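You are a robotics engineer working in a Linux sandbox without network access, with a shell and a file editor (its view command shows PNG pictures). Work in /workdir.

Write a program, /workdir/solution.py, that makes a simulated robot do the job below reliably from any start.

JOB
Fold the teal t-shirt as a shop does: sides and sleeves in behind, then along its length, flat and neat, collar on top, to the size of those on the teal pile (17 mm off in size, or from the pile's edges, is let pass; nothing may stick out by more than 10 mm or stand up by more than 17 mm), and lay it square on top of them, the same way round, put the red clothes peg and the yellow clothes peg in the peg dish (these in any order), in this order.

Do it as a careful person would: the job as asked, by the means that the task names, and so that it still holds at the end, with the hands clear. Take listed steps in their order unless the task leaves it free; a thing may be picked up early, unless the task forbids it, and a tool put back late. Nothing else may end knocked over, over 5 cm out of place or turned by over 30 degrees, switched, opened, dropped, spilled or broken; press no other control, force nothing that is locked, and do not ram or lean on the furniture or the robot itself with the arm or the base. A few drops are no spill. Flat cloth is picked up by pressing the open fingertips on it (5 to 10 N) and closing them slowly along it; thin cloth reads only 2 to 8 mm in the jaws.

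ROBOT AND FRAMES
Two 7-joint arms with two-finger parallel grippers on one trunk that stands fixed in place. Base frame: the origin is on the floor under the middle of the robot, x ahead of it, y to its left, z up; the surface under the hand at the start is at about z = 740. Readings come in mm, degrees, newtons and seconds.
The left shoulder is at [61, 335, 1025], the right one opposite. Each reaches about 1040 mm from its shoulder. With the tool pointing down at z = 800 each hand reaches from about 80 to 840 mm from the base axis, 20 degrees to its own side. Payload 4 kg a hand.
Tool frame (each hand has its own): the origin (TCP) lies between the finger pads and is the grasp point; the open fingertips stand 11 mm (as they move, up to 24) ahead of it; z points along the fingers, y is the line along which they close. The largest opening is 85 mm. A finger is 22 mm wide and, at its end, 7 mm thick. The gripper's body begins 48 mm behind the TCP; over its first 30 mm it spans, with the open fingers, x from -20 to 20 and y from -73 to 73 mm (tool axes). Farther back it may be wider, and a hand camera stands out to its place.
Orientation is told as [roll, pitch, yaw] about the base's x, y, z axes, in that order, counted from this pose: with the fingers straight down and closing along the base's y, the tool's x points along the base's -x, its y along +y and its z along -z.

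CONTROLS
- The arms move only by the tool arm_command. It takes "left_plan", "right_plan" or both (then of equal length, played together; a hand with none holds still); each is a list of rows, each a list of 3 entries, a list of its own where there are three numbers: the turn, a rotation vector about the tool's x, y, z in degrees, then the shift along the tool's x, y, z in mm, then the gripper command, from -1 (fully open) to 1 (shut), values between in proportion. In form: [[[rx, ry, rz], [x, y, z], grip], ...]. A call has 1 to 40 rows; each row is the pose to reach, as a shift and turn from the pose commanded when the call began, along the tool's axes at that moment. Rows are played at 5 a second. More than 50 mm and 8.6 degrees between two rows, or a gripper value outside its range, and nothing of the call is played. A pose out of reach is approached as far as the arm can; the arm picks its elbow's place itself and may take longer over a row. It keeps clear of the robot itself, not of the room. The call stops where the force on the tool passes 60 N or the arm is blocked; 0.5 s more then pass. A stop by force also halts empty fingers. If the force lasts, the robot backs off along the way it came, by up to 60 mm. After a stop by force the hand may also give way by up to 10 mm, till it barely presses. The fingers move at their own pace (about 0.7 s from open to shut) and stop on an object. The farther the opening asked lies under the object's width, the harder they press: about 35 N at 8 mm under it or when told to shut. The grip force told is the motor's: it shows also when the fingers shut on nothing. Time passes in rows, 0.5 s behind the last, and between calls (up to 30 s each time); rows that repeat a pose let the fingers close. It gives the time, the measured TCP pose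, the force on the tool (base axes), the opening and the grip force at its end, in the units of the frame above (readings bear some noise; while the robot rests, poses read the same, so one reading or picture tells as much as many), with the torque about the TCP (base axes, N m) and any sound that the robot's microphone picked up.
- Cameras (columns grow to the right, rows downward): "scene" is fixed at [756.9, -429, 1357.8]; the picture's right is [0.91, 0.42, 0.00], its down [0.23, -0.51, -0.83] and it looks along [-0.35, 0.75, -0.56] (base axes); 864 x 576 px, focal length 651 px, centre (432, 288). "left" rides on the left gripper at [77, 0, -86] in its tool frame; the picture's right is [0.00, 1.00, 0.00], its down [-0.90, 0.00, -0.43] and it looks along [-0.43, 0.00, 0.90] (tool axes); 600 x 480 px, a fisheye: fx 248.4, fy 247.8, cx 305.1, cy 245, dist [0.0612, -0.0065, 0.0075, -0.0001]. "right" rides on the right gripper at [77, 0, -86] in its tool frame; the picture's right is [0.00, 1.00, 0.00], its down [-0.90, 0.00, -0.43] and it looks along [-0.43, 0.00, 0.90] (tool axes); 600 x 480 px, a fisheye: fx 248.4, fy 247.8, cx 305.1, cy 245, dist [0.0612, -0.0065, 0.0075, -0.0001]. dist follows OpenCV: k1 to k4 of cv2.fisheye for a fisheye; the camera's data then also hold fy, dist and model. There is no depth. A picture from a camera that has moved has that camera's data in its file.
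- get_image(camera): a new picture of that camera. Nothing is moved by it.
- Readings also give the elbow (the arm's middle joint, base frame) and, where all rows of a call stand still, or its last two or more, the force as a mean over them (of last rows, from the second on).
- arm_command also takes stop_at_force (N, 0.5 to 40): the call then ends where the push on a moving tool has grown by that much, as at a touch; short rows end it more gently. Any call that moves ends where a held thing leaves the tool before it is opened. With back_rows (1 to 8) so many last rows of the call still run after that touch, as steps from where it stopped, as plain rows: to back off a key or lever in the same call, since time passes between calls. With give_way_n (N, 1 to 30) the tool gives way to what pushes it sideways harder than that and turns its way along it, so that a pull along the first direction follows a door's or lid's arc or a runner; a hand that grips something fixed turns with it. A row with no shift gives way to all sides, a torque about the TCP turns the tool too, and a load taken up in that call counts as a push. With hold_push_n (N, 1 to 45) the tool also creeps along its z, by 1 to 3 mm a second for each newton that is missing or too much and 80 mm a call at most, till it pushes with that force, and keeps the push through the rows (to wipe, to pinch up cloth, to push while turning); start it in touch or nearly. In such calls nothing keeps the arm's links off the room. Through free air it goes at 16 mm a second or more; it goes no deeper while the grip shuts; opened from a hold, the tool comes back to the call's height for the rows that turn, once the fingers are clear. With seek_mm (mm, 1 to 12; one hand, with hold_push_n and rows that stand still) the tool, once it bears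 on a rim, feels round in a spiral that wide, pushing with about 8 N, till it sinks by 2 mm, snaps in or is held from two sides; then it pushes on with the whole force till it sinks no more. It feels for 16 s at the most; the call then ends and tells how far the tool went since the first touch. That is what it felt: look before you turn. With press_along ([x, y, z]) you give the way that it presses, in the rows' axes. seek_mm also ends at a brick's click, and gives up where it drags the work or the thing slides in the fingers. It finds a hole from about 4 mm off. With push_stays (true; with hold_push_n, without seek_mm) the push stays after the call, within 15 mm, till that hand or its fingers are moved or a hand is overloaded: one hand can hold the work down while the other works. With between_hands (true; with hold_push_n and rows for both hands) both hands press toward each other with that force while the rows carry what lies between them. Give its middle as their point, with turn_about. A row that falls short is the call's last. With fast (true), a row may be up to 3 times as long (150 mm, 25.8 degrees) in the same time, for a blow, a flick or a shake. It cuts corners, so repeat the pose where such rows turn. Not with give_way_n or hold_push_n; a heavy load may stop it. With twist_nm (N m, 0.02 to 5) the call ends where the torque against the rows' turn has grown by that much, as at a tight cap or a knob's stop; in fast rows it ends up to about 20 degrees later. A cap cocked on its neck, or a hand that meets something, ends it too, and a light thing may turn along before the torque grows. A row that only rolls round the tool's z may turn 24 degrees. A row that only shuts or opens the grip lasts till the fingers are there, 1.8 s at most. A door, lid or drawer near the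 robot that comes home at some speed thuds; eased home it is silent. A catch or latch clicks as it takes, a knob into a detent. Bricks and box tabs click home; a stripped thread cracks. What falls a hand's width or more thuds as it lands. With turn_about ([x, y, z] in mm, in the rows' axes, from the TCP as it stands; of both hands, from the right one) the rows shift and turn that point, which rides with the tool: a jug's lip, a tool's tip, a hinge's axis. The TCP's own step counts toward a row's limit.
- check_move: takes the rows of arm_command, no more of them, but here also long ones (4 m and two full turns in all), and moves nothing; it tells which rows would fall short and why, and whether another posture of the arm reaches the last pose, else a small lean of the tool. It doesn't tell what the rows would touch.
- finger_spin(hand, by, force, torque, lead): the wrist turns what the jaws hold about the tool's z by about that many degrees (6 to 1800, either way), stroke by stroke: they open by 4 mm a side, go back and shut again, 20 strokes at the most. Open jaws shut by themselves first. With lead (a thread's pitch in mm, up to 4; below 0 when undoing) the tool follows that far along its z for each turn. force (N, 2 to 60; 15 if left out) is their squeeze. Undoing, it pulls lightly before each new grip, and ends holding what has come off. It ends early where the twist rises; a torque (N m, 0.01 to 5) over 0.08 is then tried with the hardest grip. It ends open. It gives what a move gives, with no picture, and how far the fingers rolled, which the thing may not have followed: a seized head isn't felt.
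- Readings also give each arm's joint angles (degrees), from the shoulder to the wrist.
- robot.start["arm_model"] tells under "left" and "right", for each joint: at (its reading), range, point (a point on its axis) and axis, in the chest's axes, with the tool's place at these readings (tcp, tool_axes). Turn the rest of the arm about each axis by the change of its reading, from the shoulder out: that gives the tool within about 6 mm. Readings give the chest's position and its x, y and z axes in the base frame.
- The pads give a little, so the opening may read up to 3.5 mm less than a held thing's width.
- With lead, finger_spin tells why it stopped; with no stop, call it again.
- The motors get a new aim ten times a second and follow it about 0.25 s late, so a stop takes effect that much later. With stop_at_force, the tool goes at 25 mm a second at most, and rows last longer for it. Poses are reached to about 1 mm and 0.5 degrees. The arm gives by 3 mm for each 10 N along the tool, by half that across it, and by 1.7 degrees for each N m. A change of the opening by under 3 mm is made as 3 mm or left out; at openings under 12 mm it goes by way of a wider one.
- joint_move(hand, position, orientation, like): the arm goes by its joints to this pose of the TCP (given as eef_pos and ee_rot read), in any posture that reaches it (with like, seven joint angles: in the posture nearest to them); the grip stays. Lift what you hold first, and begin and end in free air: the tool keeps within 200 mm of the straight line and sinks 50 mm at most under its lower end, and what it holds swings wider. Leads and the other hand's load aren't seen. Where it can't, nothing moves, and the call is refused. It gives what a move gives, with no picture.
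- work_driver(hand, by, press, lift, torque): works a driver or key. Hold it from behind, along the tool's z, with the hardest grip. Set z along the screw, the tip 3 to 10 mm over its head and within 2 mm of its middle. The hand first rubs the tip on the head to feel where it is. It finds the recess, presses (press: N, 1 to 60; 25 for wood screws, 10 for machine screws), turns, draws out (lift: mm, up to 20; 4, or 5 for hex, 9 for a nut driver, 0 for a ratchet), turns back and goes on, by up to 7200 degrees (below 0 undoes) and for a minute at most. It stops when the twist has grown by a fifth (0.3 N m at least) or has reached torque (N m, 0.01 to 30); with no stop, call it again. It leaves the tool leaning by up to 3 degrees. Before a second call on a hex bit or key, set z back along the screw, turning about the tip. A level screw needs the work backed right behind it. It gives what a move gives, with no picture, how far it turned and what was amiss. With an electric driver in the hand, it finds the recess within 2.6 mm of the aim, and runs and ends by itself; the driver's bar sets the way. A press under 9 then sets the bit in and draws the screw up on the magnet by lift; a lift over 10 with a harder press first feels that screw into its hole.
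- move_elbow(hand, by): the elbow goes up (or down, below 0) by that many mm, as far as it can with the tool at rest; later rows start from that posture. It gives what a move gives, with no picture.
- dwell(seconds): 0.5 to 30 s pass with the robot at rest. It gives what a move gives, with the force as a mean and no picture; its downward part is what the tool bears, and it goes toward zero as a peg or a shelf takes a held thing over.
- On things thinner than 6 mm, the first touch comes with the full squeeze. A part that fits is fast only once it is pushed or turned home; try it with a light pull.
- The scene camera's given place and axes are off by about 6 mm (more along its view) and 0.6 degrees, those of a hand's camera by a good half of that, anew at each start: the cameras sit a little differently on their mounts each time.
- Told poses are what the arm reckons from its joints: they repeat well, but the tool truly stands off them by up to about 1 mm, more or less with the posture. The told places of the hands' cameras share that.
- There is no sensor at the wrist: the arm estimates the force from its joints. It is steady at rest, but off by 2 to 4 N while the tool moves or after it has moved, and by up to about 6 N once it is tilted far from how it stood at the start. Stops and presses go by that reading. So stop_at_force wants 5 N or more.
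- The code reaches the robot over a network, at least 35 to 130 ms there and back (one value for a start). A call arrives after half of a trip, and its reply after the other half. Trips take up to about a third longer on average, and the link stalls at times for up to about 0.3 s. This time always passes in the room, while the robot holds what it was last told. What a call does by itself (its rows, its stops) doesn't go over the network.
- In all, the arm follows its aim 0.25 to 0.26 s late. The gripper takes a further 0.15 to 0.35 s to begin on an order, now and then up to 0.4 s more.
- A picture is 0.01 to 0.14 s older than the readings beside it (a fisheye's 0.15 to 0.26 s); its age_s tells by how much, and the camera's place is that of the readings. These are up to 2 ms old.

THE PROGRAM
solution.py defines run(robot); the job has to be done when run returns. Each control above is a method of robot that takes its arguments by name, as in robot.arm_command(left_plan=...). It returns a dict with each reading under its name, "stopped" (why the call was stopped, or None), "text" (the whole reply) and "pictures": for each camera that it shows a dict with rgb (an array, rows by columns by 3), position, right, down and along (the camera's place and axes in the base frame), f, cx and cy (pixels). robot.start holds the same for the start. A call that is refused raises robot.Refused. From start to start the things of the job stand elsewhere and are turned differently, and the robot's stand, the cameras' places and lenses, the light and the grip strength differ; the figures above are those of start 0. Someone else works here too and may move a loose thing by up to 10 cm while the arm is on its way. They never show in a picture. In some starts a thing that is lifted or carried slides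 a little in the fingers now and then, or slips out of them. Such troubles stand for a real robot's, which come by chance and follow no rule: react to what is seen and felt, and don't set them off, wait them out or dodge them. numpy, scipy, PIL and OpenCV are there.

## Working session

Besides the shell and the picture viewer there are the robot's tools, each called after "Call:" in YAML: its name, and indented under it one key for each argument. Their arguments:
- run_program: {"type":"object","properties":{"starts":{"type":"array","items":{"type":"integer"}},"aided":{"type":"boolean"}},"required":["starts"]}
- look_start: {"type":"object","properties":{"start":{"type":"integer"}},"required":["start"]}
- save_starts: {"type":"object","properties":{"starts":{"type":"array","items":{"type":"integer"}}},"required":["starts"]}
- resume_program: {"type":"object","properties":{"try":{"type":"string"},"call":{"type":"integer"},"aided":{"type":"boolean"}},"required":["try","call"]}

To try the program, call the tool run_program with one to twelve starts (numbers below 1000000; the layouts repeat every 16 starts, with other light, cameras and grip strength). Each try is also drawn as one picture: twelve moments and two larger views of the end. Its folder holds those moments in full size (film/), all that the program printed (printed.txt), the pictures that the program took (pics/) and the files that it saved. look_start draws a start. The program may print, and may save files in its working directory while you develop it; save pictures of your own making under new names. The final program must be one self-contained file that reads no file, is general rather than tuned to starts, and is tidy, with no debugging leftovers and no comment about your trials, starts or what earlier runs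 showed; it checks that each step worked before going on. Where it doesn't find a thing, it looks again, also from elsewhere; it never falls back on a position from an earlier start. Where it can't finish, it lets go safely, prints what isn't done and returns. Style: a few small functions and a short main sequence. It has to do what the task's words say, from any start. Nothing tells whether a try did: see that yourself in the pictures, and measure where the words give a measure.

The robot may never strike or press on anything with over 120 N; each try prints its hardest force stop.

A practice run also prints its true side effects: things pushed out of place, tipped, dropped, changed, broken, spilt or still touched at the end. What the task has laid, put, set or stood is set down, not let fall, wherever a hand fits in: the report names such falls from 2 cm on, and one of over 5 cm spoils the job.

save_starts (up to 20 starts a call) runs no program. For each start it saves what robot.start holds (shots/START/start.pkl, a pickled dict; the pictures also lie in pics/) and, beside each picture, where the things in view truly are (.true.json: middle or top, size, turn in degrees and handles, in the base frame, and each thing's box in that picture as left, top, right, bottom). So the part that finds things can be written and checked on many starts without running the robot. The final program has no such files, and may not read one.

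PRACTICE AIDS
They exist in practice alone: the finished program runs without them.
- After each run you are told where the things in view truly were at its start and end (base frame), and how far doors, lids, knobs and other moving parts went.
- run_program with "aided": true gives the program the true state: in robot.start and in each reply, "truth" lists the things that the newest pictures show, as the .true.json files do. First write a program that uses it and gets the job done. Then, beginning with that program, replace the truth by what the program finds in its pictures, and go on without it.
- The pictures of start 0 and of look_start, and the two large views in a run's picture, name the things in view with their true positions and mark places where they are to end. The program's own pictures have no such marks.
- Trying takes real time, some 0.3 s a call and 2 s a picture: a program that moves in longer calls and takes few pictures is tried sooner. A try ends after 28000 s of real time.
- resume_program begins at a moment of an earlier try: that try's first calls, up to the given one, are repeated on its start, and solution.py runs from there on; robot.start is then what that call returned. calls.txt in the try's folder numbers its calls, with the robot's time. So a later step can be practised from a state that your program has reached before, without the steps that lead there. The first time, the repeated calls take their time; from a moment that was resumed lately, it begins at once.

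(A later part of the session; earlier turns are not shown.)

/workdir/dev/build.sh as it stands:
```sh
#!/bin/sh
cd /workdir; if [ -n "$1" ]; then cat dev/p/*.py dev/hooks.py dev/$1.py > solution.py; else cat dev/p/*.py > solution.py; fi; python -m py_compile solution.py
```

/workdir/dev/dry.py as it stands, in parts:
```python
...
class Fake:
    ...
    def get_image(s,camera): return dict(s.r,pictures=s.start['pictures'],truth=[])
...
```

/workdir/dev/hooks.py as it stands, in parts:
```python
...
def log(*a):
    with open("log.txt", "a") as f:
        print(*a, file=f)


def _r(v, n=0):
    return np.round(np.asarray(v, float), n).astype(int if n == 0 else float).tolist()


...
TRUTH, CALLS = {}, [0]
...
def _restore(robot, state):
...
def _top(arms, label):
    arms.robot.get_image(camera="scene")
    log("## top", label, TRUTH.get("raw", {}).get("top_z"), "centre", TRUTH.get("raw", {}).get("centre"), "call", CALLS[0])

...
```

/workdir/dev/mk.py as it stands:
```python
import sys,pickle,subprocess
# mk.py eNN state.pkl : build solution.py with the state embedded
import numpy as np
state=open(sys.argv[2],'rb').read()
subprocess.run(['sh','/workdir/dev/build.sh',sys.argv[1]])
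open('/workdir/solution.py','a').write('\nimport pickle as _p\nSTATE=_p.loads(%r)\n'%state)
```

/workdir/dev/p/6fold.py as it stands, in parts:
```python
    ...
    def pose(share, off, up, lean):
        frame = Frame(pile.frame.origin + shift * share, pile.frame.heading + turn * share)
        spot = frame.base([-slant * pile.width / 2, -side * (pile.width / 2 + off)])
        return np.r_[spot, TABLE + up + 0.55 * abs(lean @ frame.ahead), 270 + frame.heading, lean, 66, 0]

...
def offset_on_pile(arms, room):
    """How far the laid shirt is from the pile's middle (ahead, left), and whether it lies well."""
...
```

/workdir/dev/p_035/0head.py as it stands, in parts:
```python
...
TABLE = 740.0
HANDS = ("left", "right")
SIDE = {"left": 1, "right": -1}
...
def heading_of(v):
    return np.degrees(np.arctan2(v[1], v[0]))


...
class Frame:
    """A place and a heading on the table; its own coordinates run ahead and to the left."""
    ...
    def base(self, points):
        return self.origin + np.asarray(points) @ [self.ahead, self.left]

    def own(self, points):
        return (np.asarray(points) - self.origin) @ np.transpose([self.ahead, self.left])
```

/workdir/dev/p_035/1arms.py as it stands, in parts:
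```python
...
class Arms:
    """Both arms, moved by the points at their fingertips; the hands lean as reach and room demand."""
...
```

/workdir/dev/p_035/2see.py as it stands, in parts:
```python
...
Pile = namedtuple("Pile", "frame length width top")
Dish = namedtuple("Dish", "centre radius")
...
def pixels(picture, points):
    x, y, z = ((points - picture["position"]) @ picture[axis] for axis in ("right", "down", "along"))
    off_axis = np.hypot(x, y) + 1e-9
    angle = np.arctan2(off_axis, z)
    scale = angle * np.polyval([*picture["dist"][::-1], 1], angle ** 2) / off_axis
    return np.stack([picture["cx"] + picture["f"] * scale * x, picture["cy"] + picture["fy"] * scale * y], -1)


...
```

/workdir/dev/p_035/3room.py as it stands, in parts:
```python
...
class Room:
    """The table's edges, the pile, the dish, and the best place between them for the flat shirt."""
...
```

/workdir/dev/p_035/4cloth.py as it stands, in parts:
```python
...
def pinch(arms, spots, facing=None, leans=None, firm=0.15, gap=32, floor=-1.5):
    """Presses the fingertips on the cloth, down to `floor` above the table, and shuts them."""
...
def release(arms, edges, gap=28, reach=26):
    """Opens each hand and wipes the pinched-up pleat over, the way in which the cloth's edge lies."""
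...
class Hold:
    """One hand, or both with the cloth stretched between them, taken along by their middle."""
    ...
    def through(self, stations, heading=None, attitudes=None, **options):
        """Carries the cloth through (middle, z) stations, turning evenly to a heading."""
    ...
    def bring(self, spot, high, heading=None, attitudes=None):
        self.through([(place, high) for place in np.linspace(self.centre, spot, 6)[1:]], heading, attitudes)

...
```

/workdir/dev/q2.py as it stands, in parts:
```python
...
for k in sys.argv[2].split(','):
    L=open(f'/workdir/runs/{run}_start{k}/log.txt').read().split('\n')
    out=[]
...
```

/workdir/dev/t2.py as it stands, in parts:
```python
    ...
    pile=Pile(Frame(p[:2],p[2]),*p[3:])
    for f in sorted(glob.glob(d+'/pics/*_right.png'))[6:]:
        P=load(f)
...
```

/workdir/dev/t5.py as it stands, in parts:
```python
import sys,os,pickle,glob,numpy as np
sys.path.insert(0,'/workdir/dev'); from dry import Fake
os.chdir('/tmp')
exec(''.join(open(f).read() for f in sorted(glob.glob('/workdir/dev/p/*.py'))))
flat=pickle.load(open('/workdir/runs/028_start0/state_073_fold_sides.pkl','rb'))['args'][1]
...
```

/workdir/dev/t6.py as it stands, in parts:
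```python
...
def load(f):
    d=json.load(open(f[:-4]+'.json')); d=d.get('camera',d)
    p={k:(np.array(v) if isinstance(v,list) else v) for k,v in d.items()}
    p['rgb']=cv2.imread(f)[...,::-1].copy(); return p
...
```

View /workdir/pics/m.png

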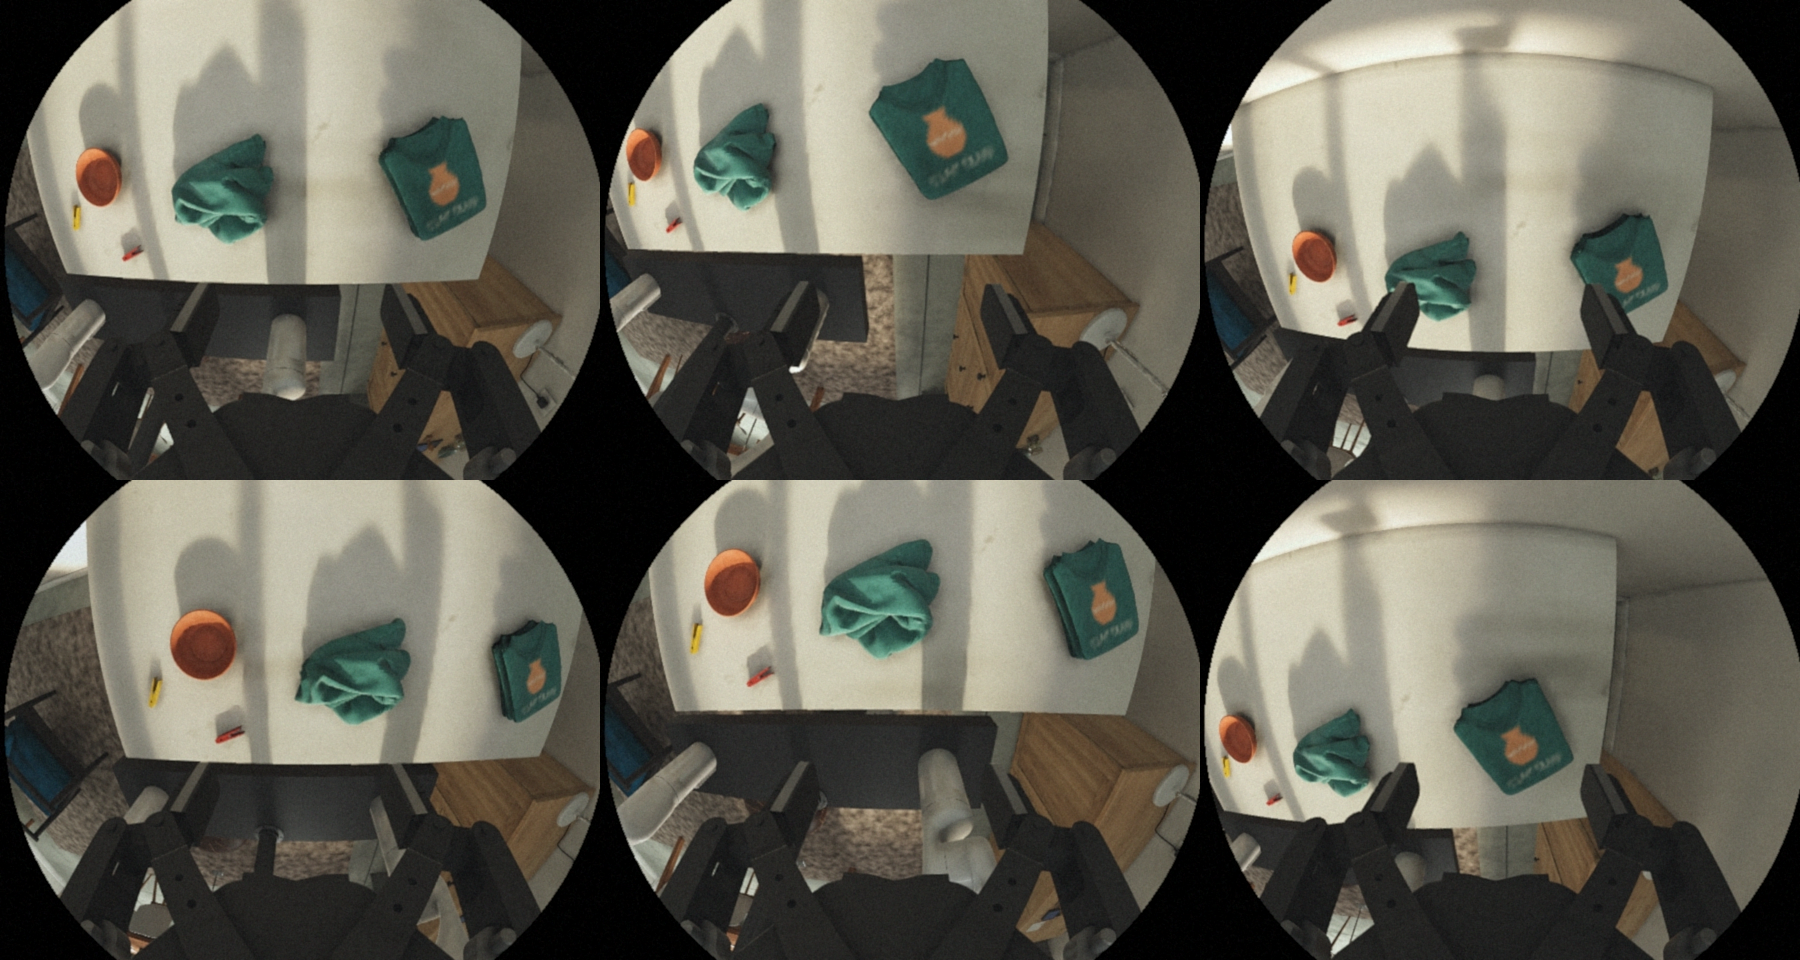

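```bash
cd /workdir; ls runs/036_start55/state_*; grep -E '^## (pack|lay_on_pile|folds)|pack own' runs/036_start55/log.txt | tail -4
cat > dev/e25.py <<'EOF'

def lay_by_collar(arms, room, pack, width, end, aim):
    place, top = Frame(room.pile.frame.base(aim), room.pile.frame.heading), room.pile.top
    spots = {hand: pack.base([end, SIDE[hand] * (width / 2 - 18)]) for hand in HANDS}
    pinch(arms, spots, dict.fromkeys(HANDS, pack.heading - 90), {"left": -42 * pack.left, "right": 0}, firm=4, gap=50, floor=1)

    def attitudes(frame, tip=0):
        return {"left": np.r_[90 + frame.heading, tip * frame.ahead - 42 * frame.left], "right": np.r_[90 + frame.heading, tip * frame.ahead]}

    hold = Hold(arms)
    hold.through([(pack.base([end + ahead, 0]), TABLE + up) for ahead, up in ((10, 60), (40, 130), (90, 200), (120, 270), (120, 310))],
                 attitudes=attitudes(pack), pace=35)
    hold.bring(place.base([-130, 0]), top + 250, place.heading, attitudes(place))
    arms.robot.get_image(camera="scene")
    stations = ((-150, 215), (-150, 175), (-140, 145), (-105, 135), (-60, 125), (-20, 105), (20, 78), (50, 50), (72, 26), (79, 12))
    hold.through([(place.base([ahead, 0]), top + up) for ahead, up in stations], attitudes=attitudes(place, -10), pace=30)
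    release(arms, dict.fromkeys(HANDS, place.ahead), 30)

def run(robot):
    arms, room, (pack, width, aim) = _restore(robot, STATE)
    lay_by_collar(arms, room, pack, width, -188, aim)
    offset_on_pile(arms, room)
    log("## end", arms.reading["clock"], _time.strftime("%H:%M"))
EOF
cat > /tmp/d.py <<'EOF'
import sys,os,pickle,glob,numpy as np
sys.path.insert(0,'/workdir/dev'); from dry import Fake
os.chdir('/tmp')
exec(''.join(open(f).read() for f in sorted(glob.glob('/workdir/dev/p/*.py'))))
exec(open('/workdir/dev/e25.py').read().replace('    arms.robot.get_image(camera="scene")\n',''))
for k in [48,49,50,51,52,53,54,55,56,60,61]:
    st=pickle.load(open(glob.glob(f'/workdir/runs/036_start{k}/state_*_lay_on_pile.pkl')[0],'rb'))
    near,left,fr,rest,dish=st['room']
    f=Fake(); arms=Arms(f); arms.room=room=Room(near,left,Pile(Frame(fr[1],fr[2]),rest[0],rest[1],802),Dish(*dish))
    arms.rest(*HANDS); print(k)
    a=st['args']; lay_by_collar(arms,room,Frame(a[0][1],a[0][2]),a[1],-186,np.zeros(2)); print('  lay end',{h:arms.pose[h][3:6].round().tolist() for h in HANDS})
EOF
python /tmp/d.py 2>&1 | tail -40; sed -n 1,60p dev/dry.py
```

```text
runs/036_start55/state_042_spread_shirt.pkl
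runs/036_start55/state_075_lay_by_hem.pkl
runs/036_start55/state_085_fold_sides.pkl
runs/036_start55/state_113_fold_length.pkl
runs/036_start55/state_125_lay_on_pile.pkl
runs/036_start55/state_141_put_peg_in_dish.pkl
runs/036_start55/state_158_put_peg_in_dish.pkl
## folds a [-433, -211] edges [[-107, 77], [-103, 79], [-99, 83], [-97, 87], [-96, 88], [-90, 92]]
## pack [536.6, 18.5, 2.1, 184.0]
##   pack own a [-217, 2] edges [[-91, 93], [-94, 90], [-97, 90], [-97, 86], [-99, 84], [-102, 83]] fold skew vs shirt 1.8
## lay_on_pile t=307 call 125 02:54
48
call 8 left reach (array([ 696., -290.,  897.]), 739)
  lay end {'left': [66.0, 4.0, -46.0], 'right': [66.0, -9.0, 10.0]}
49
call 8 right reach (array([ 700., -511.,  897.]), 730)
  lay end {'left': [111.0, 12.0, -49.0], 'right': [111.0, -9.0, -4.0]}
50
call 8 right reach (array([ 772., -351.,  898.]), 725)
  lay end {'left': [87.0, 12.0, -53.0], 'right': [87.0, 2.0, 0.0]}
51
call 8 left reach (array([ 693., -330.,  897.]), 731)
call 8 right reach (array([ 715., -494.,  897.]), 740)
  lay end {'left': [96.0, 6.0, -55.0], 'right': [96.0, -10.0, -7.0]}
52
call 8 left reach (array([ 564., -458.,  897.]), 736)
  lay end {'left': [77.0, 5.0, -51.0], 'right': [77.0, -10.0, 2.0]}
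53
  lay end {'left': [66.0, -14.0, -46.0], 'right': [66.0, -9.0, 4.0]}
54
call 8 left reach (array([ 653., -395.,  896.]), 725)
  lay end {'left': [94.0, 11.0, -55.0], 'right': [94.0, -10.0, -1.0]}
55
  lay end {'left': [84.0, -15.0, -47.0], 'right': [84.0, -10.0, 1.0]}
56
call 8 left reach (array([ 730., -177.,  897.]), 732)
call 8 right reach (array([ 720., -332.,  897.]), 735)
  lay end {'left': [84.0, -2.0, -53.0], 'right': [84.0, -10.0, 1.0]}
60
  lay end {'left': [113.0, 14.0, -49.0], 'right': [113.0, -3.0, -4.0]}
61
  lay end {'left': [117.0, 4.0, -48.0], 'right': [117.0, -15.0, 1.0]}
import sys,pickle,runpy,os,numpy as np
from scipy.spatial.transform import Rotation as Rot
DOWN=np.diag([-1.,1,-1])
SH={"left":np.array([60.,333,1025]),"right":np.array([60.,-333,1025])}
class Fake:
    class Refused(Exception): pass
    def __init__(s,n=0):
        s.start=pickle.load(open(f'/workdir/shots/{n}/start.pkl','rb'))
        s.r=dict(s.start); s.n=0
        for h in SH:
            s.r[h+'_ee_rot']=[0,0,180]; s.r[h+'_joint angles']=[0]*7
        s.start=dict(s.r)
    def arm_command(s,left_plan=None,right_plan=None,**o):
        s.n+=1
        for h,plan in (("left",left_plan),("right",right_plan)):
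            if plan is None: continue
            p0=np.array(s.r[h+'_eef_pos']); R0=Rot.from_euler('xyz',s.r[h+'_ee_rot'],degrees=True).as_matrix()@DOWN
            worst=None
            for rot,sh,g in plan:
                p=p0+R0@sh; R=R0@Rot.from_rotvec(rot,degrees=True).as_matrix()
                arm=p-309.5*R[:,2]-SH[h]; d=np.linalg.norm(arm)
                if not 270<d<724: worst=(p.round(),round(d))
                else:
                    al=arm/d; up=np.array([0,0,1.])-al[2]*al; b=np.arccos((d*d+314.4**2-420.8**2)/(2*d*314.4))
                    j6=np.degrees(np.arccos((np.cos(b)*al-np.sin(b)*up/np.linalg.norm(up))@R[:,2]))
                    if j6>113: worst=(p.round(),'j6',round(j6))
            if worst: print('call',s.n,h,'reach',worst)
            s.r[h+'_eef_pos']=p.tolist(); s.r[h+'_ee_rot']=Rot.from_matrix(R@DOWN).as_euler('xyz',degrees=True).tolist()
            s.r[h+'_grip_width']=max(3,(1-g)*42.5)
        s.r.update(stopped=None,text='',clock=s.r['clock']+0.5+0.2*len(left_plan or right_plan))
        return dict(s.r)
    def get_image(s,camera): return dict(s.r,pictures=s.start['pictures'],truth=[])
    def dwell(s,seconds): return dict(s.r)
if __name__=='__main__':
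    os.chdir('/tmp'); f=Fake(); runpy.run_path('/workdir/solution.py')['run'](f); print('dry ok',f.n,'calls',round(f.r['clock']),'s')
```

```bash
cd /workdir; sed -i 's/width, -188, aim/width, -190, aim/' dev/e25.py; python dev/mk.py e25 runs/036_start55/state_125_lay_on_pile.pkl; sed -n 124,127p runs/036_start55/calls.txt | cut -c1-100
```

```text
124 307.2 s arm_command
125 307.3 s get_image
126 311.3 s arm_command
127 314.6 s arm_command
```

Call:
resume_program:
  try: "036_start55"
  call: 125
  aided: true

```text
start 55: the program ran to its end; ended at 340 s after 12 calls; force stops 0; side effects: none; picture: runs/037_start55/film.png
truly, at the start (base frame, mm): teal t-shirt middle [392.0, 24.0, 766.0], its own corners (two of the hem, then the upper outer ends) [[411.0, 24.0, 741.0], [358.0, 65.0, 741.0], [324.0, 90.0, 745.0], [481.0, -19.0, 741.0]], the middle of its top edge [348.0, 130.0, 741.0], 24% lying open; clothes peg middle [343.0, 257.0, 747.0], turned 159.0 degrees; dish top [588.0, 356.0, 747.0], turned -92.0 degrees; clothes peg middle [329.0, 536.0, 747.0], turned 33.0 degrees; peg dish middle [588.0, 356.0, 761.0], turned -92.0 degrees; folded teal t-shirt middle [453.0, -368.0, 792.0], turned -96.0 degrees
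truly, at the end (base frame, mm): teal t-shirt middle [393.0, -326.0, 795.0], its own corners (two of the hem, then the upper outer ends) [[566.0, -350.0, 817.0], [537.0, -432.0, 822.0], [304.0, -279.0, 754.0], [332.0, -243.0, 787.0]], the middle of its top edge [334.0, -210.0, 742.0], 40% lying open; clothes peg middle [364.0, 344.0, 747.0], turned 180.0 degrees; dish top [588.0, 356.0, 747.0], turned -92.0 degrees; clothes peg middle [329.0, 536.0, 747.0], turned 33.0 degrees; folded teal t-shirt middle [453.0, -369.0, 792.0], turned -96.0 degrees; folded teal t-shirt middle [459.0, -368.0, 771.0], turned -95.0 degrees; peg dish middle [588.0, 356.0, 761.0], turned -92.0 degrees; folded teal t-shirt middle [452.0, -376.0, 750.0], turned -98.0 degrees
```

```bash
cd /workdir; cut -c1-150 runs/037_start55/log.txt | head -20
```

```text
  312.3 L n20 [344, 85, 851, 74, -13, -46, 50, -11] err 1.8 w 50.0 F [-1, 0, 2] j [-26, 42, -41, 123, -37, 36, 131] real 3
  312.3 R n20 [350, -63, 851, 93, 0, 0, 50, -11] err 0.6 w 50.5 F [-1, 0, -1] j [39, 24, -3, 112, 2, 44, -131] real 3
  315.3 L n7 [344, 85, 741, 74, -13, -46, 0, -11] err 2.7 w 2.4 F [2, 1, 12] j [-26, 61, -39, 124, -37, 21, 143] real 15
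  315.3 R n7 [350, -63, 741, 93, 0, 0, 0, 0] err 6.5 w 4.9 F [2, -1, 11] j [42, 37, -2, 117, 3, 25, -133] real 15
  318.8 L n13 [464, 90, 1050, 92, 2, -48, 0, -11] err 1.8 w 2.4 F [1, 0, 0] j [-29, 21, -40, 100, -39, 61, 100] real 22
  318.8 R n13 [469, -58, 1050, 92, 0, 0, 0, 0] err 0.9 w 4.3 F [0, 0, -2] j [34, 25, 0, 70, 0, 86, -122] real 22
  321.7 L n10 [332, -280, 1049, 84, -5, -48, 0, -11] err 2.8 w 2.4 F [2, 1, 0] j [31, 30, -33, 87, -26, 32, 60] real 17
  321.7 R n10 [315, -427, 1049, 84, 0, 0, 0, 0] err 1.3 w 4.3 F [-1, 1, -2] j [3, -6, 22, 107, 2, 78, -78] real 17
  326.6 L n19 [539, -303, 811, 84, -15, -47, 0, -11] err 2.9 w 2.4 F [-2, -1, 2] j [27, 74, -31, 42, -21, 54, 75] real 35
  326.6 R n19 [523, -450, 811, 84, -10, 1, 0, 0] err 1.4 w 4.3 F [-1, 0, 1] j [-2, 44, 20, 86, -13, 63, -71] real 35
  328.0 L n1 [539, -303, 811, 84, -15, -47, 30, -11] err 4.0 w 30.5 F [-1, 1, 0] j [27, 74, -31, 43, -21, 53, 75] real 8
  328.0 R n1 [523, -450, 811, 84, -10, 1, 30, 0] err 1.1 w 30.5 F [0, 0, 0] j [-2, 44, 20, 86, -13, 63, -71] real 8
  330.2 L n4 [569, -309, 871, 84, -15, -47, 30, -11] err 4.2 w 30.5 F [1, 0, 1] j [30, 75, -29, 26, -20, 66, 68] real 10
  330.2 R n4 [552, -454, 871, 84, -10, 1, 30, 0] err 1.4 w 30.5 F [0, -1, -2] j [-2, 43, 21, 75, -12, 75, -73] real 10
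  336.2 L n23 [440, 480, 1020, 180, 0, 0, 30, -11] err 0.8 w 30.5 F [0, 0, -1] j [-12, 16, 12, 89, -3, 76, 24] real 4
  340.1 R n16 [352, -368, 1080, 180, 0, 0, 85, 0] err 1.4 w 85.3 F [-2, 0, -1] j [-6, -3, 1, 101, 0, 82, 8] real 2
## on pile False print [0, 0] turn None a [-174, 119] edges [[-83, 143], [-85, 124], [-95, 99], [-101, 92], [-105, 86]] pile [452, -368, -6, 222, 181]
##   true {'corners': [[118, 83], [-93, 182], [-202, 85], [95, -106]], 'own_corners': [[111, 31], [91, -54], [-157, 72], [-134, 111]], 'neck': [-135, 
## end 340.1 03:32
```

View /workdir/runs/037_start55/film.png

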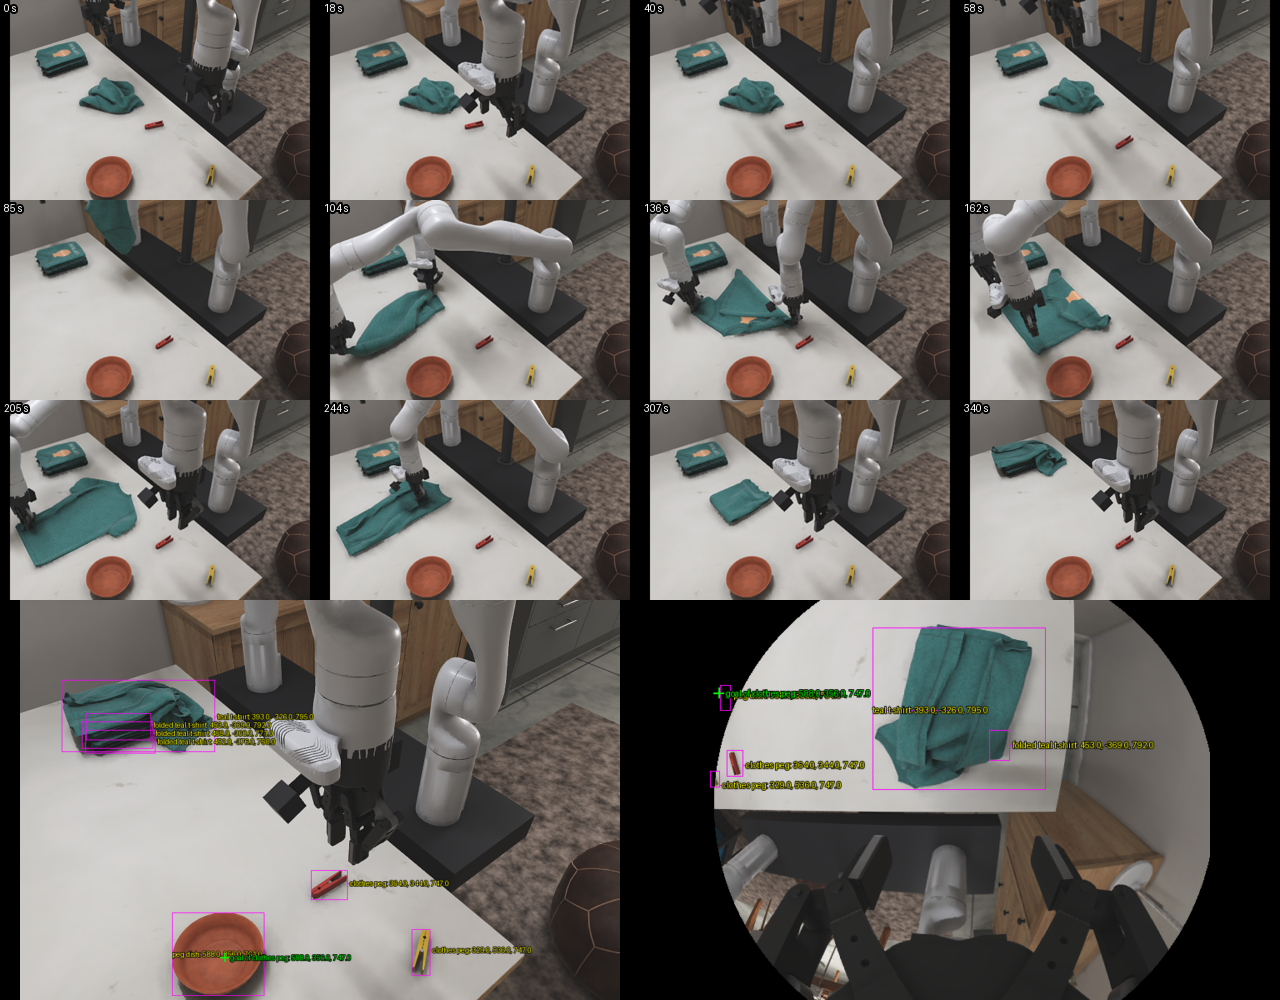

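```bash
cd /workdir; grep -A3 '^## lay_on_pile' runs/036_start5[0-6]/log.txt | grep ' n7 ' | cut -c1-130 | head; grep -A5 '^## lay_on_pile' runs/036_start5[0-6]/log.txt | grep ' n7 ' | sed 's/.*err/err/' | cut -c1-32 | tr '\n' ';'; sed -i 's/width, -190, aim/width, -176, aim/; s/gap=50, floor=1/gap=54, floor=-1/' dev/e25.py; python dev/mk.py e25 runs/036_start55/state_125_lay_on_pile.pkl
```

```text
runs/036_start50/log.txt-  295.1 L n7 [537, 124, 741, 91, 1, -48, 0, -11] err 5.8 w 7.2 F [-2, -1, 10] j [-30, 66, -42, 99, -21, 3
runs/036_start51/log.txt-  484.4 L n7 [523, 78, 741, 91, 1, -42, 0, -11] err 5.4 w 6.5 F [-2, 1, 10] j [-4, 53, -13, 104, -61, 37,
runs/036_start52/log.txt-  472.1 L n7 [534, -6, 741, 94, 3, -33, 0, -11] err 5.1 w 7.2 F [-1, 2, 9] j [-9, 63, -50, 97, 33, 22, 42
runs/036_start53/log.txt-  312.0 L n7 [493, 113, 741, 93, 2, -36, 0, -11] err 3.7 w 8.1 F [-2, 3, 9] j [-24, 57, -43, 110, -3, 18,
runs/036_start54/log.txt-  406.4 L n7 [541, -44, 741, 92, 1, -36, 0, -11] err 4.8 w 7.2 F [-1, 0, 15] j [4, 57, -30, 93, -24, 22, 
runs/036_start55/log.txt-  314.6 L n7 [520, 94, 741, 93, 2, -42, 0, -11] err 2.9 w 6.5 F [-2, 2, 10] j [-20, 59, -36, 105, -31, 24
runs/036_start56/log.txt-  337.0 L n7 [519, 154, 741, 89, -1, -45, 0, -11] err 5.0 w 8.5 F [-7, 0, 12] j [-27, 60, -32, 101, -31, 
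err 5.8 w 7.2 F [-2, -1, 10] j [;err 5.4 w 7.6 F [-3, 0, 7] j [54;err 5.4 w 6.5 F [-2, 1, 10] j [-;err 5.9 w 7.1 F [-2, -1, 12] j [;err 5.1 w 7.2 F [-1, 2, 9] j [-9;err 5.0 w 8.1 F [-4, -1, 11] j [;err 3.7 w 8.1 F [-2, 3, 9] j [-2;err 5.4 w 8.1 F [1, 0, 6] j [25,;err 4.8 w 7.2 F [-1, 0, 15] j [4;err 4.9 w 6.0 F [-2, -1, 13] j [;err 2.9 w 6.5 F [-2, 2, 10] j [-;err 5.6 w 6.8 F [-2, -1, 7] j [3;err 5.0 w 8.5 F [-7, 0, 12] j [-;err 5.8 w 8.1 F [-1, 1, 11] j [6;
```

Call:
resume_program:
  try: "036_start55"
  call: 125
  aided: true

```text
start 55: the program ran to its end; ended at 346 s after 12 calls; force stops 0; side effects: none; picture: runs/038_start55/film.png
truly, at the start (base frame, mm): teal t-shirt middle [392.0, 24.0, 766.0], its own corners (two of the hem, then the upper outer ends) [[411.0, 24.0, 741.0], [358.0, 65.0, 741.0], [324.0, 90.0, 745.0], [481.0, -19.0, 741.0]], the middle of its top edge [348.0, 130.0, 741.0], 24% lying open; clothes peg middle [343.0, 257.0, 747.0], turned 159.0 degrees; dish top [588.0, 356.0, 747.0], turned -92.0 degrees; clothes peg middle [329.0, 536.0, 747.0], turned 33.0 degrees; peg dish middle [588.0, 356.0, 761.0], turned -92.0 degrees; folded teal t-shirt middle [453.0, -368.0, 792.0], turned -96.0 degrees
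truly, at the end (base frame, mm): teal t-shirt middle [451.0, -386.0, 819.0], its own corners (two of the hem, then the upper outer ends) [[555.0, -365.0, 815.0], [576.0, -422.0, 814.0], [471.0, -374.0, 808.0], [430.0, -354.0, 818.0]], the middle of its top edge [480.0, -442.0, 835.0], 26% lying open; clothes peg middle [364.0, 344.0, 747.0], turned 180.0 degrees; dish top [588.0, 356.0, 747.0], turned -92.0 degrees; clothes peg middle [329.0, 536.0, 747.0], turned 33.0 degrees; folded teal t-shirt middle [453.0, -369.0, 792.0], turned -96.0 degrees; folded teal t-shirt middle [459.0, -368.0, 771.0], turned -95.0 degrees; peg dish middle [588.0, 356.0, 761.0], turned -92.0 degrees; folded teal t-shirt middle [452.0, -376.0, 750.0], turned -98.0 degrees
```

```bash
cd /workdir; cut -c1-250 runs/038_start55/log.txt | grep -E ' n[78] |##'; python -c "
import cv2,glob,numpy as np
a=cv2.imread(glob.glob('runs/038_start55/pics/*_scene.png')[-1]); b=cv2.imread('runs/038_start55/dbg_01.png'); f=cv2.imread('runs/038_start55/film.png')[600:,:620]
cv2.imwrite('pics/m.png',np.hstack([cv2.resize(a,(600,400)),b,f]))"
```

```text
  319.1 L n7 [358, 86, 739, 75, -12, -46, 0, -11] err 4.9 w 2.7 F [5, 2, 18] j [-26, 61, -39, 122, -38, 22, 142] real 51
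  319.1 R n7 [364, -62, 739, 92, 0, 0, 0, 0] err 9.0 w 8.1 F [2, -2, 14] j [41, 38, 0, 115, 2, 26, -131] real 51
## on pile False print [0, 0] turn None a [-107, 129] edges [[-82, 77], [-107, 80], [-101, 86], [-99, 88], [-96, 82]] pile [452, -368, -6, 222, 181]
##   true {'corners': [[124, 65], [-88, 68], [-61, -102], [130, -82]], 'own_corners': [[102, 14], [129, -40], [19, -4], [-24, 11]], 'neck': [36, -71]} top 865.0
## end 345.4 03:37
```

View /workdir/pics/m.png

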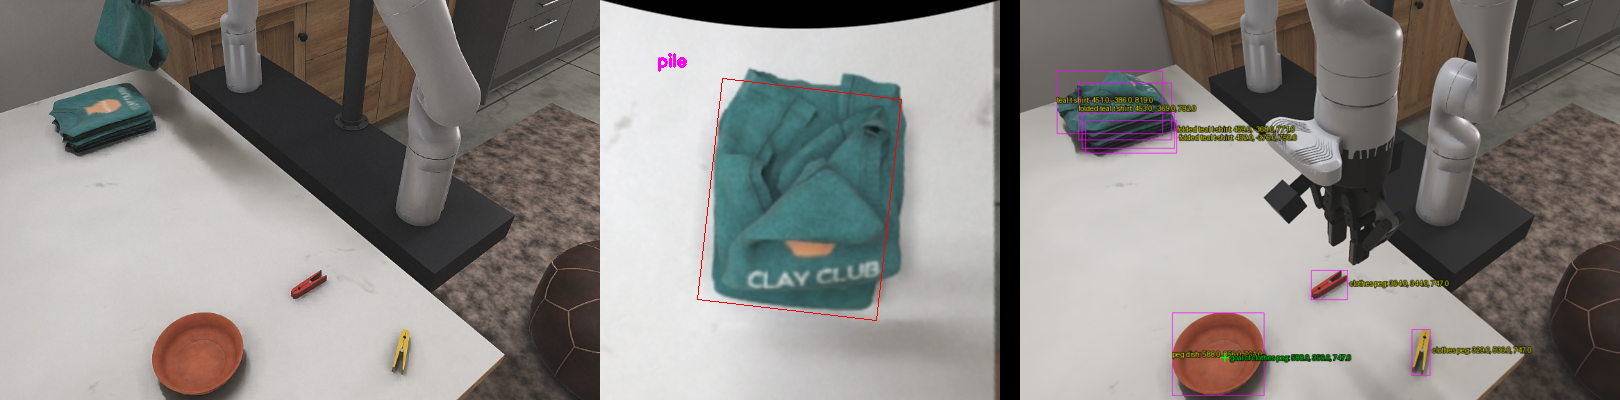

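```bash
cd /workdir; cat > dev/e26.py <<'EOF'

def note(arms, label, cams=("scene",)):
    for c in cams:
        arms.robot.get_image(camera=c)
    t = TRUTH.get("raw")
    if t:
        oc = np.array(t["own_corners"]); f = Frame((arms.pose["left"][:2] + arms.pose["right"][:2]) / 2, heading_of(arms.pose["left"][:2] - arms.pose["right"][:2]) - 90)
        log("## note", label, _r(np.c_[f.own(oc[:, :2]), oc[:, 2] - arms.pose["left"][2]]), "neck", _r(np.r_[f.own(np.array(t["neck"])[:2]), t["neck"][2] - arms.pose["left"][2]]))

def lay(arms, room, pack, width, aim):
    place, top = Frame(room.pile.frame.base(aim), room.pile.frame.heading), room.pile.top
    spots = {hand: pack.base([-14, SIDE[hand] * (width / 2 - 16)]) for hand in HANDS}
    pinch(arms, spots, dict.fromkeys(HANDS, pack.heading - 90), {"left": -42 * pack.left, "right": 0}, firm=4, gap=44, floor=1)
    note(arms, "pinched")
    def attitudes(frame, tip=0):
        return {"left": np.r_[90 + frame.heading, tip * frame.ahead - 42 * frame.left], "right": np.r_[90 + frame.heading, tip * frame.ahead]}
    hold = Hold(arms)
    hold.through([(pack.base([-back, 0]), TABLE + up) for back, up in ((24, 60), (54, 130), (104, 200))], attitudes=attitudes(pack), pace=35)
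    note(arms, "peeled")
    hold.through([(pack.base([-back, 0]), TABLE + up) for back, up in ((134, 270), (134, 310))], attitudes=attitudes(pack), pace=35)
    note(arms, "hanging", ("scene", "left", "right"))
    hold.bring(place.base([130, 0]), top + 250, place.heading, attitudes(place))
    note(arms, "brought")
    for stations in (((150, 215), (150, 175), (150, 135), (132, 110), (100, 90)), ((60, 68), (20, 48)), ((-20, 32), (-50, 22), (-79, 12))):
        hold.through([(place.base([ahead, 0]), top + up) for ahead, up in stations], attitudes=attitudes(place, 20), pace=30)
        note(arms, "drape")
    release(arms, dict.fromkeys(HANDS, -place.ahead), 30)

def run(robot):
    arms, room, args = _restore(robot, STATE)
    lay(arms, room, *args)
    offset_on_pile(arms, room)
    log("## end", arms.reading["clock"], _time.strftime("%H:%M"))
EOF
python dev/mk.py e26 runs/036_start55/state_125_lay_on_pile.pkl
cat > dev/v.py <<'EOF'
import cv2,glob,numpy as np,sys
d=sorted(glob.glob('/workdir/runs/*'))[-1] if len(sys.argv)<2 else sys.argv[1]
for l in open(d+'/log.txt'):
    if l.startswith('##') or '!!' in l: print(l.strip().replace(', ',',')[:240])
fs=sorted(glob.glob(d+'/pics/*.png')); fs=[f for f in fs if not f.split('/')[-1].startswith('000')][:-1]
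ims=[]
for f in fs:
    im=cv2.imread(f)
    ims.append(cv2.resize(im[:400,:500] if 'scene' in f else im,(450,360)))
ims+= [cv2.resize(cv2.imread(f),(450,360)) for f in sorted(glob.glob(d+'/dbg_*.png'))]
while len(ims)%4: ims.append(ims[0]*0)
cv2.imwrite('/workdir/pics/m.png',np.vstack([np.hstack(ims[i:i+4]) for i in range(0,len(ims),4)]))
EOF
```

```text
(no output)
```

Call:
resume_program:
  try: "036_start55"
  call: 125
  aided: true

```text
start 55: the program ran to its end; ended at 344 s after 23 calls; force stops 0; side effects: none; picture: runs/039_start55/film.png
truly, at the start (base frame, mm): teal t-shirt middle [392.0, 24.0, 766.0], its own corners (two of the hem, then the upper outer ends) [[411.0, 24.0, 741.0], [358.0, 65.0, 741.0], [324.0, 90.0, 745.0], [481.0, -19.0, 741.0]], the middle of its top edge [348.0, 130.0, 741.0], 24% lying open; clothes peg middle [343.0, 257.0, 747.0], turned 159.0 degrees; dish top [588.0, 356.0, 747.0], turned -92.0 degrees; clothes peg middle [329.0, 536.0, 747.0], turned 33.0 degrees; peg dish middle [588.0, 356.0, 761.0], turned -92.0 degrees; folded teal t-shirt middle [453.0, -368.0, 792.0], turned -96.0 degrees
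truly, at the end (base frame, mm): teal t-shirt middle [446.0, -365.0, 814.0], its own corners (two of the hem, then the upper outer ends) [[560.0, -303.0, 805.0], [539.0, -442.0, 808.0], [506.0, -387.0, 808.0], [491.0, -333.0, 809.0]], the middle of its top edge [552.0, -366.0, 806.0], 28% lying open; clothes peg middle [364.0, 344.0, 747.0], turned 180.0 degrees; dish top [588.0, 356.0, 747.0], turned -92.0 degrees; clothes peg middle [329.0, 536.0, 747.0], turned 33.0 degrees; folded teal t-shirt middle [437.0, -367.0, 792.0], turned -95.0 degrees; folded teal t-shirt middle [458.0, -368.0, 771.0], turned -95.0 degrees; peg dish middle [588.0, 356.0, 761.0], turned -92.0 degrees; folded teal t-shirt middle [452.0, -376.0, 750.0], turned -98.0 degrees
```

```bash
cd /workdir; python dev/v.py
```

```text
## note pinched [[-183,37,5],[-177,-50,6],[-105,-13,28],[-63,21,13]] neck [-177,6,1]
## note peeled [[-18,66,-188],[-18,-55,-182],[-23,-12,-130],[-18,31,-94]] neck [9,15,-189]
## note hanging [[-8,68,-188],[-11,-55,-183],[-18,-12,-132],[-16,31,-99]] neck [15,13,-191]
## note brought [[-9,65,-192],[-13,-59,-182],[-17,-14,-133],[-18,31,-109]] neck [14,9,-192]
## note drape [[58,71,-148],[56,-57,-144],[24,-9,-127],[22,39,-101]] neck [83,11,-148]
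## note drape [[135,76,-101],[134,-57,-101],[106,-10,-71],[95,42,-52]] neck [143,11,-97]
## note drape [[180,76,-6],[174,-64,-4],[137,-14,-3],[115,38,-2]] neck [180,10,-8]
## on pile True print [-5,10] turn 2.2 a [-123,105] edges [[-85,86],[-87,95],[-98,101],[-106,102],[-104,96]] pile [452,-368,-6,222,181]
##   true {'corners': [[95,98],[-106,88],[-106,-81],[83,-108]],'own_corners': [[100,77],[94,-64],[55,-13],[34,39]],'neck': [99,13]} top 837.0
## end 343.4 03:42
```

View /workdir/pics/m.png

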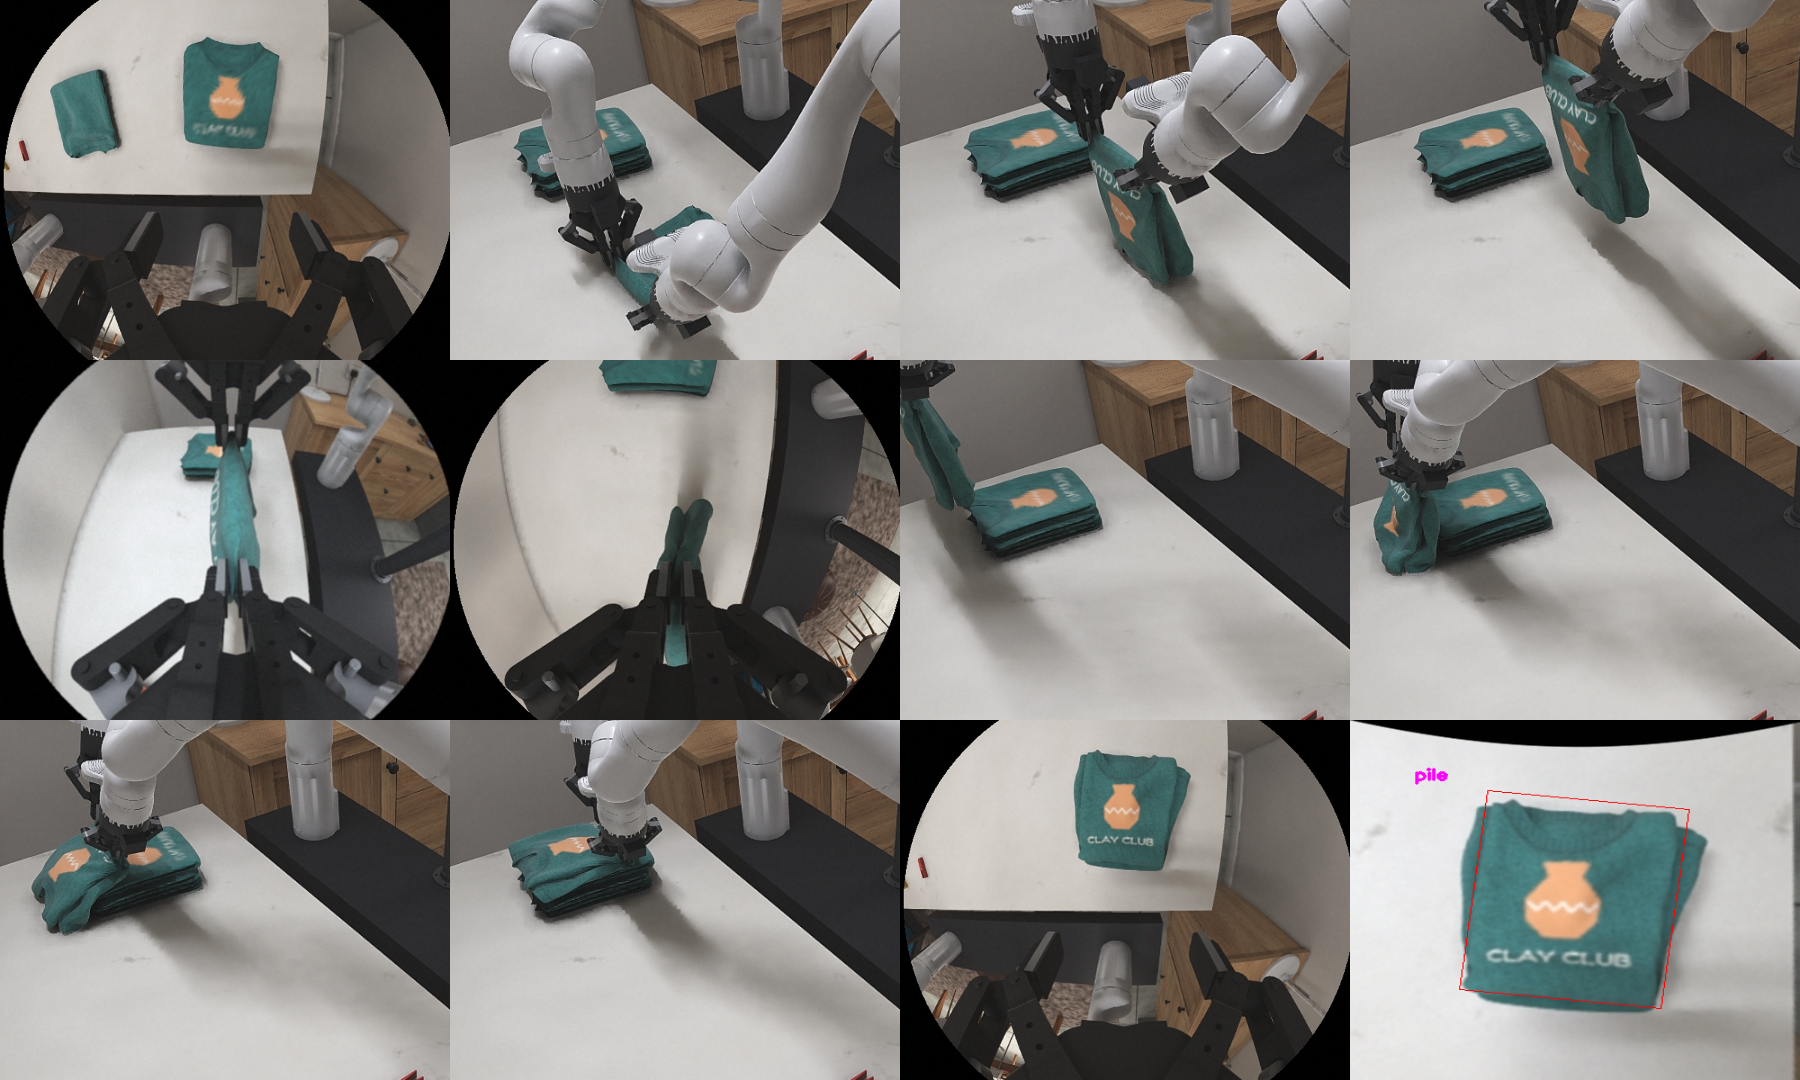

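```bash
cd /workdir; cat > dev/cl.py <<'EOF'
import sys,glob,pickle,json,cv2,numpy as np,os
exec(''.join(open(f).read() for f in sorted(glob.glob('/workdir/dev/p/*.py'))))
def pic(f):
    j=json.load(open(f[:-4]+'.json')); j=j.get('camera',j) if isinstance(j.get('camera'),dict) else j
    d={k:(np.array(v) if isinstance(v,list) else v) for k,v in j.items()}; d['rgb']=cv2.imread(f)[...,::-1].copy(); return d
def ortho(p,frame,a0,a1,b,z,cell=0.6):
    A,B=np.meshgrid(np.arange(a1,a0,-cell),np.arange(b,-b,-cell),indexing='ij')
    pts=np.concatenate([frame.base(np.stack([A,B],-1)),np.full(A.shape+(1,),z)],-1)
    im=cv2.remap(p['rgb'],pixels(p,pts).astype(np.float32),None,cv2.INTER_CUBIC)
    g=im[...,1].astype(np.float32); m=np.median(g[(im[...,1]>1.2*im[...,0])])
    return np.uint8(np.clip((g/m-0.55)*330,0,255))
if __name__=='__main__':
    ims=[]
    for r in sys.argv[1].split(','):
        run,k=r.split(':'); d=f'/workdir/runs/{run}_start{k}'
        f=sorted(glob.glob(d+'/state_*_fold_length.pkl'))[-1]; st=pickle.load(open(f,'rb')); n=int(f.split('state_')[1][:3])
        p=[x for x in sorted(glob.glob(d+'/pics/*_right.png')) if int(os.path.basename(x)[:3])<=n][-1]
        a=st['args'][0]; im=ortho(pic(p),Frame(a[1],a[2]),-445,25,115,752,0.7); cv2.putText(im,k,(5,20),0,0.7,0,2); ims.append(im)
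    n=int(sys.argv[2]) if len(sys.argv)>2 else 6
    while len(ims)%n: ims.append(ims[0]*0)
    cv2.imwrite('/workdir/pics/m.png',np.vstack([np.hstack(ims[i:i+n]) for i in range(0,len(ims),n)]))
EOF
python dev/cl.py 036:48,036:56,035:32,036:61,036:60,036:53,036:54,036:49,036:50,036:51,036:52,036:55
```

```text
(no output)
```

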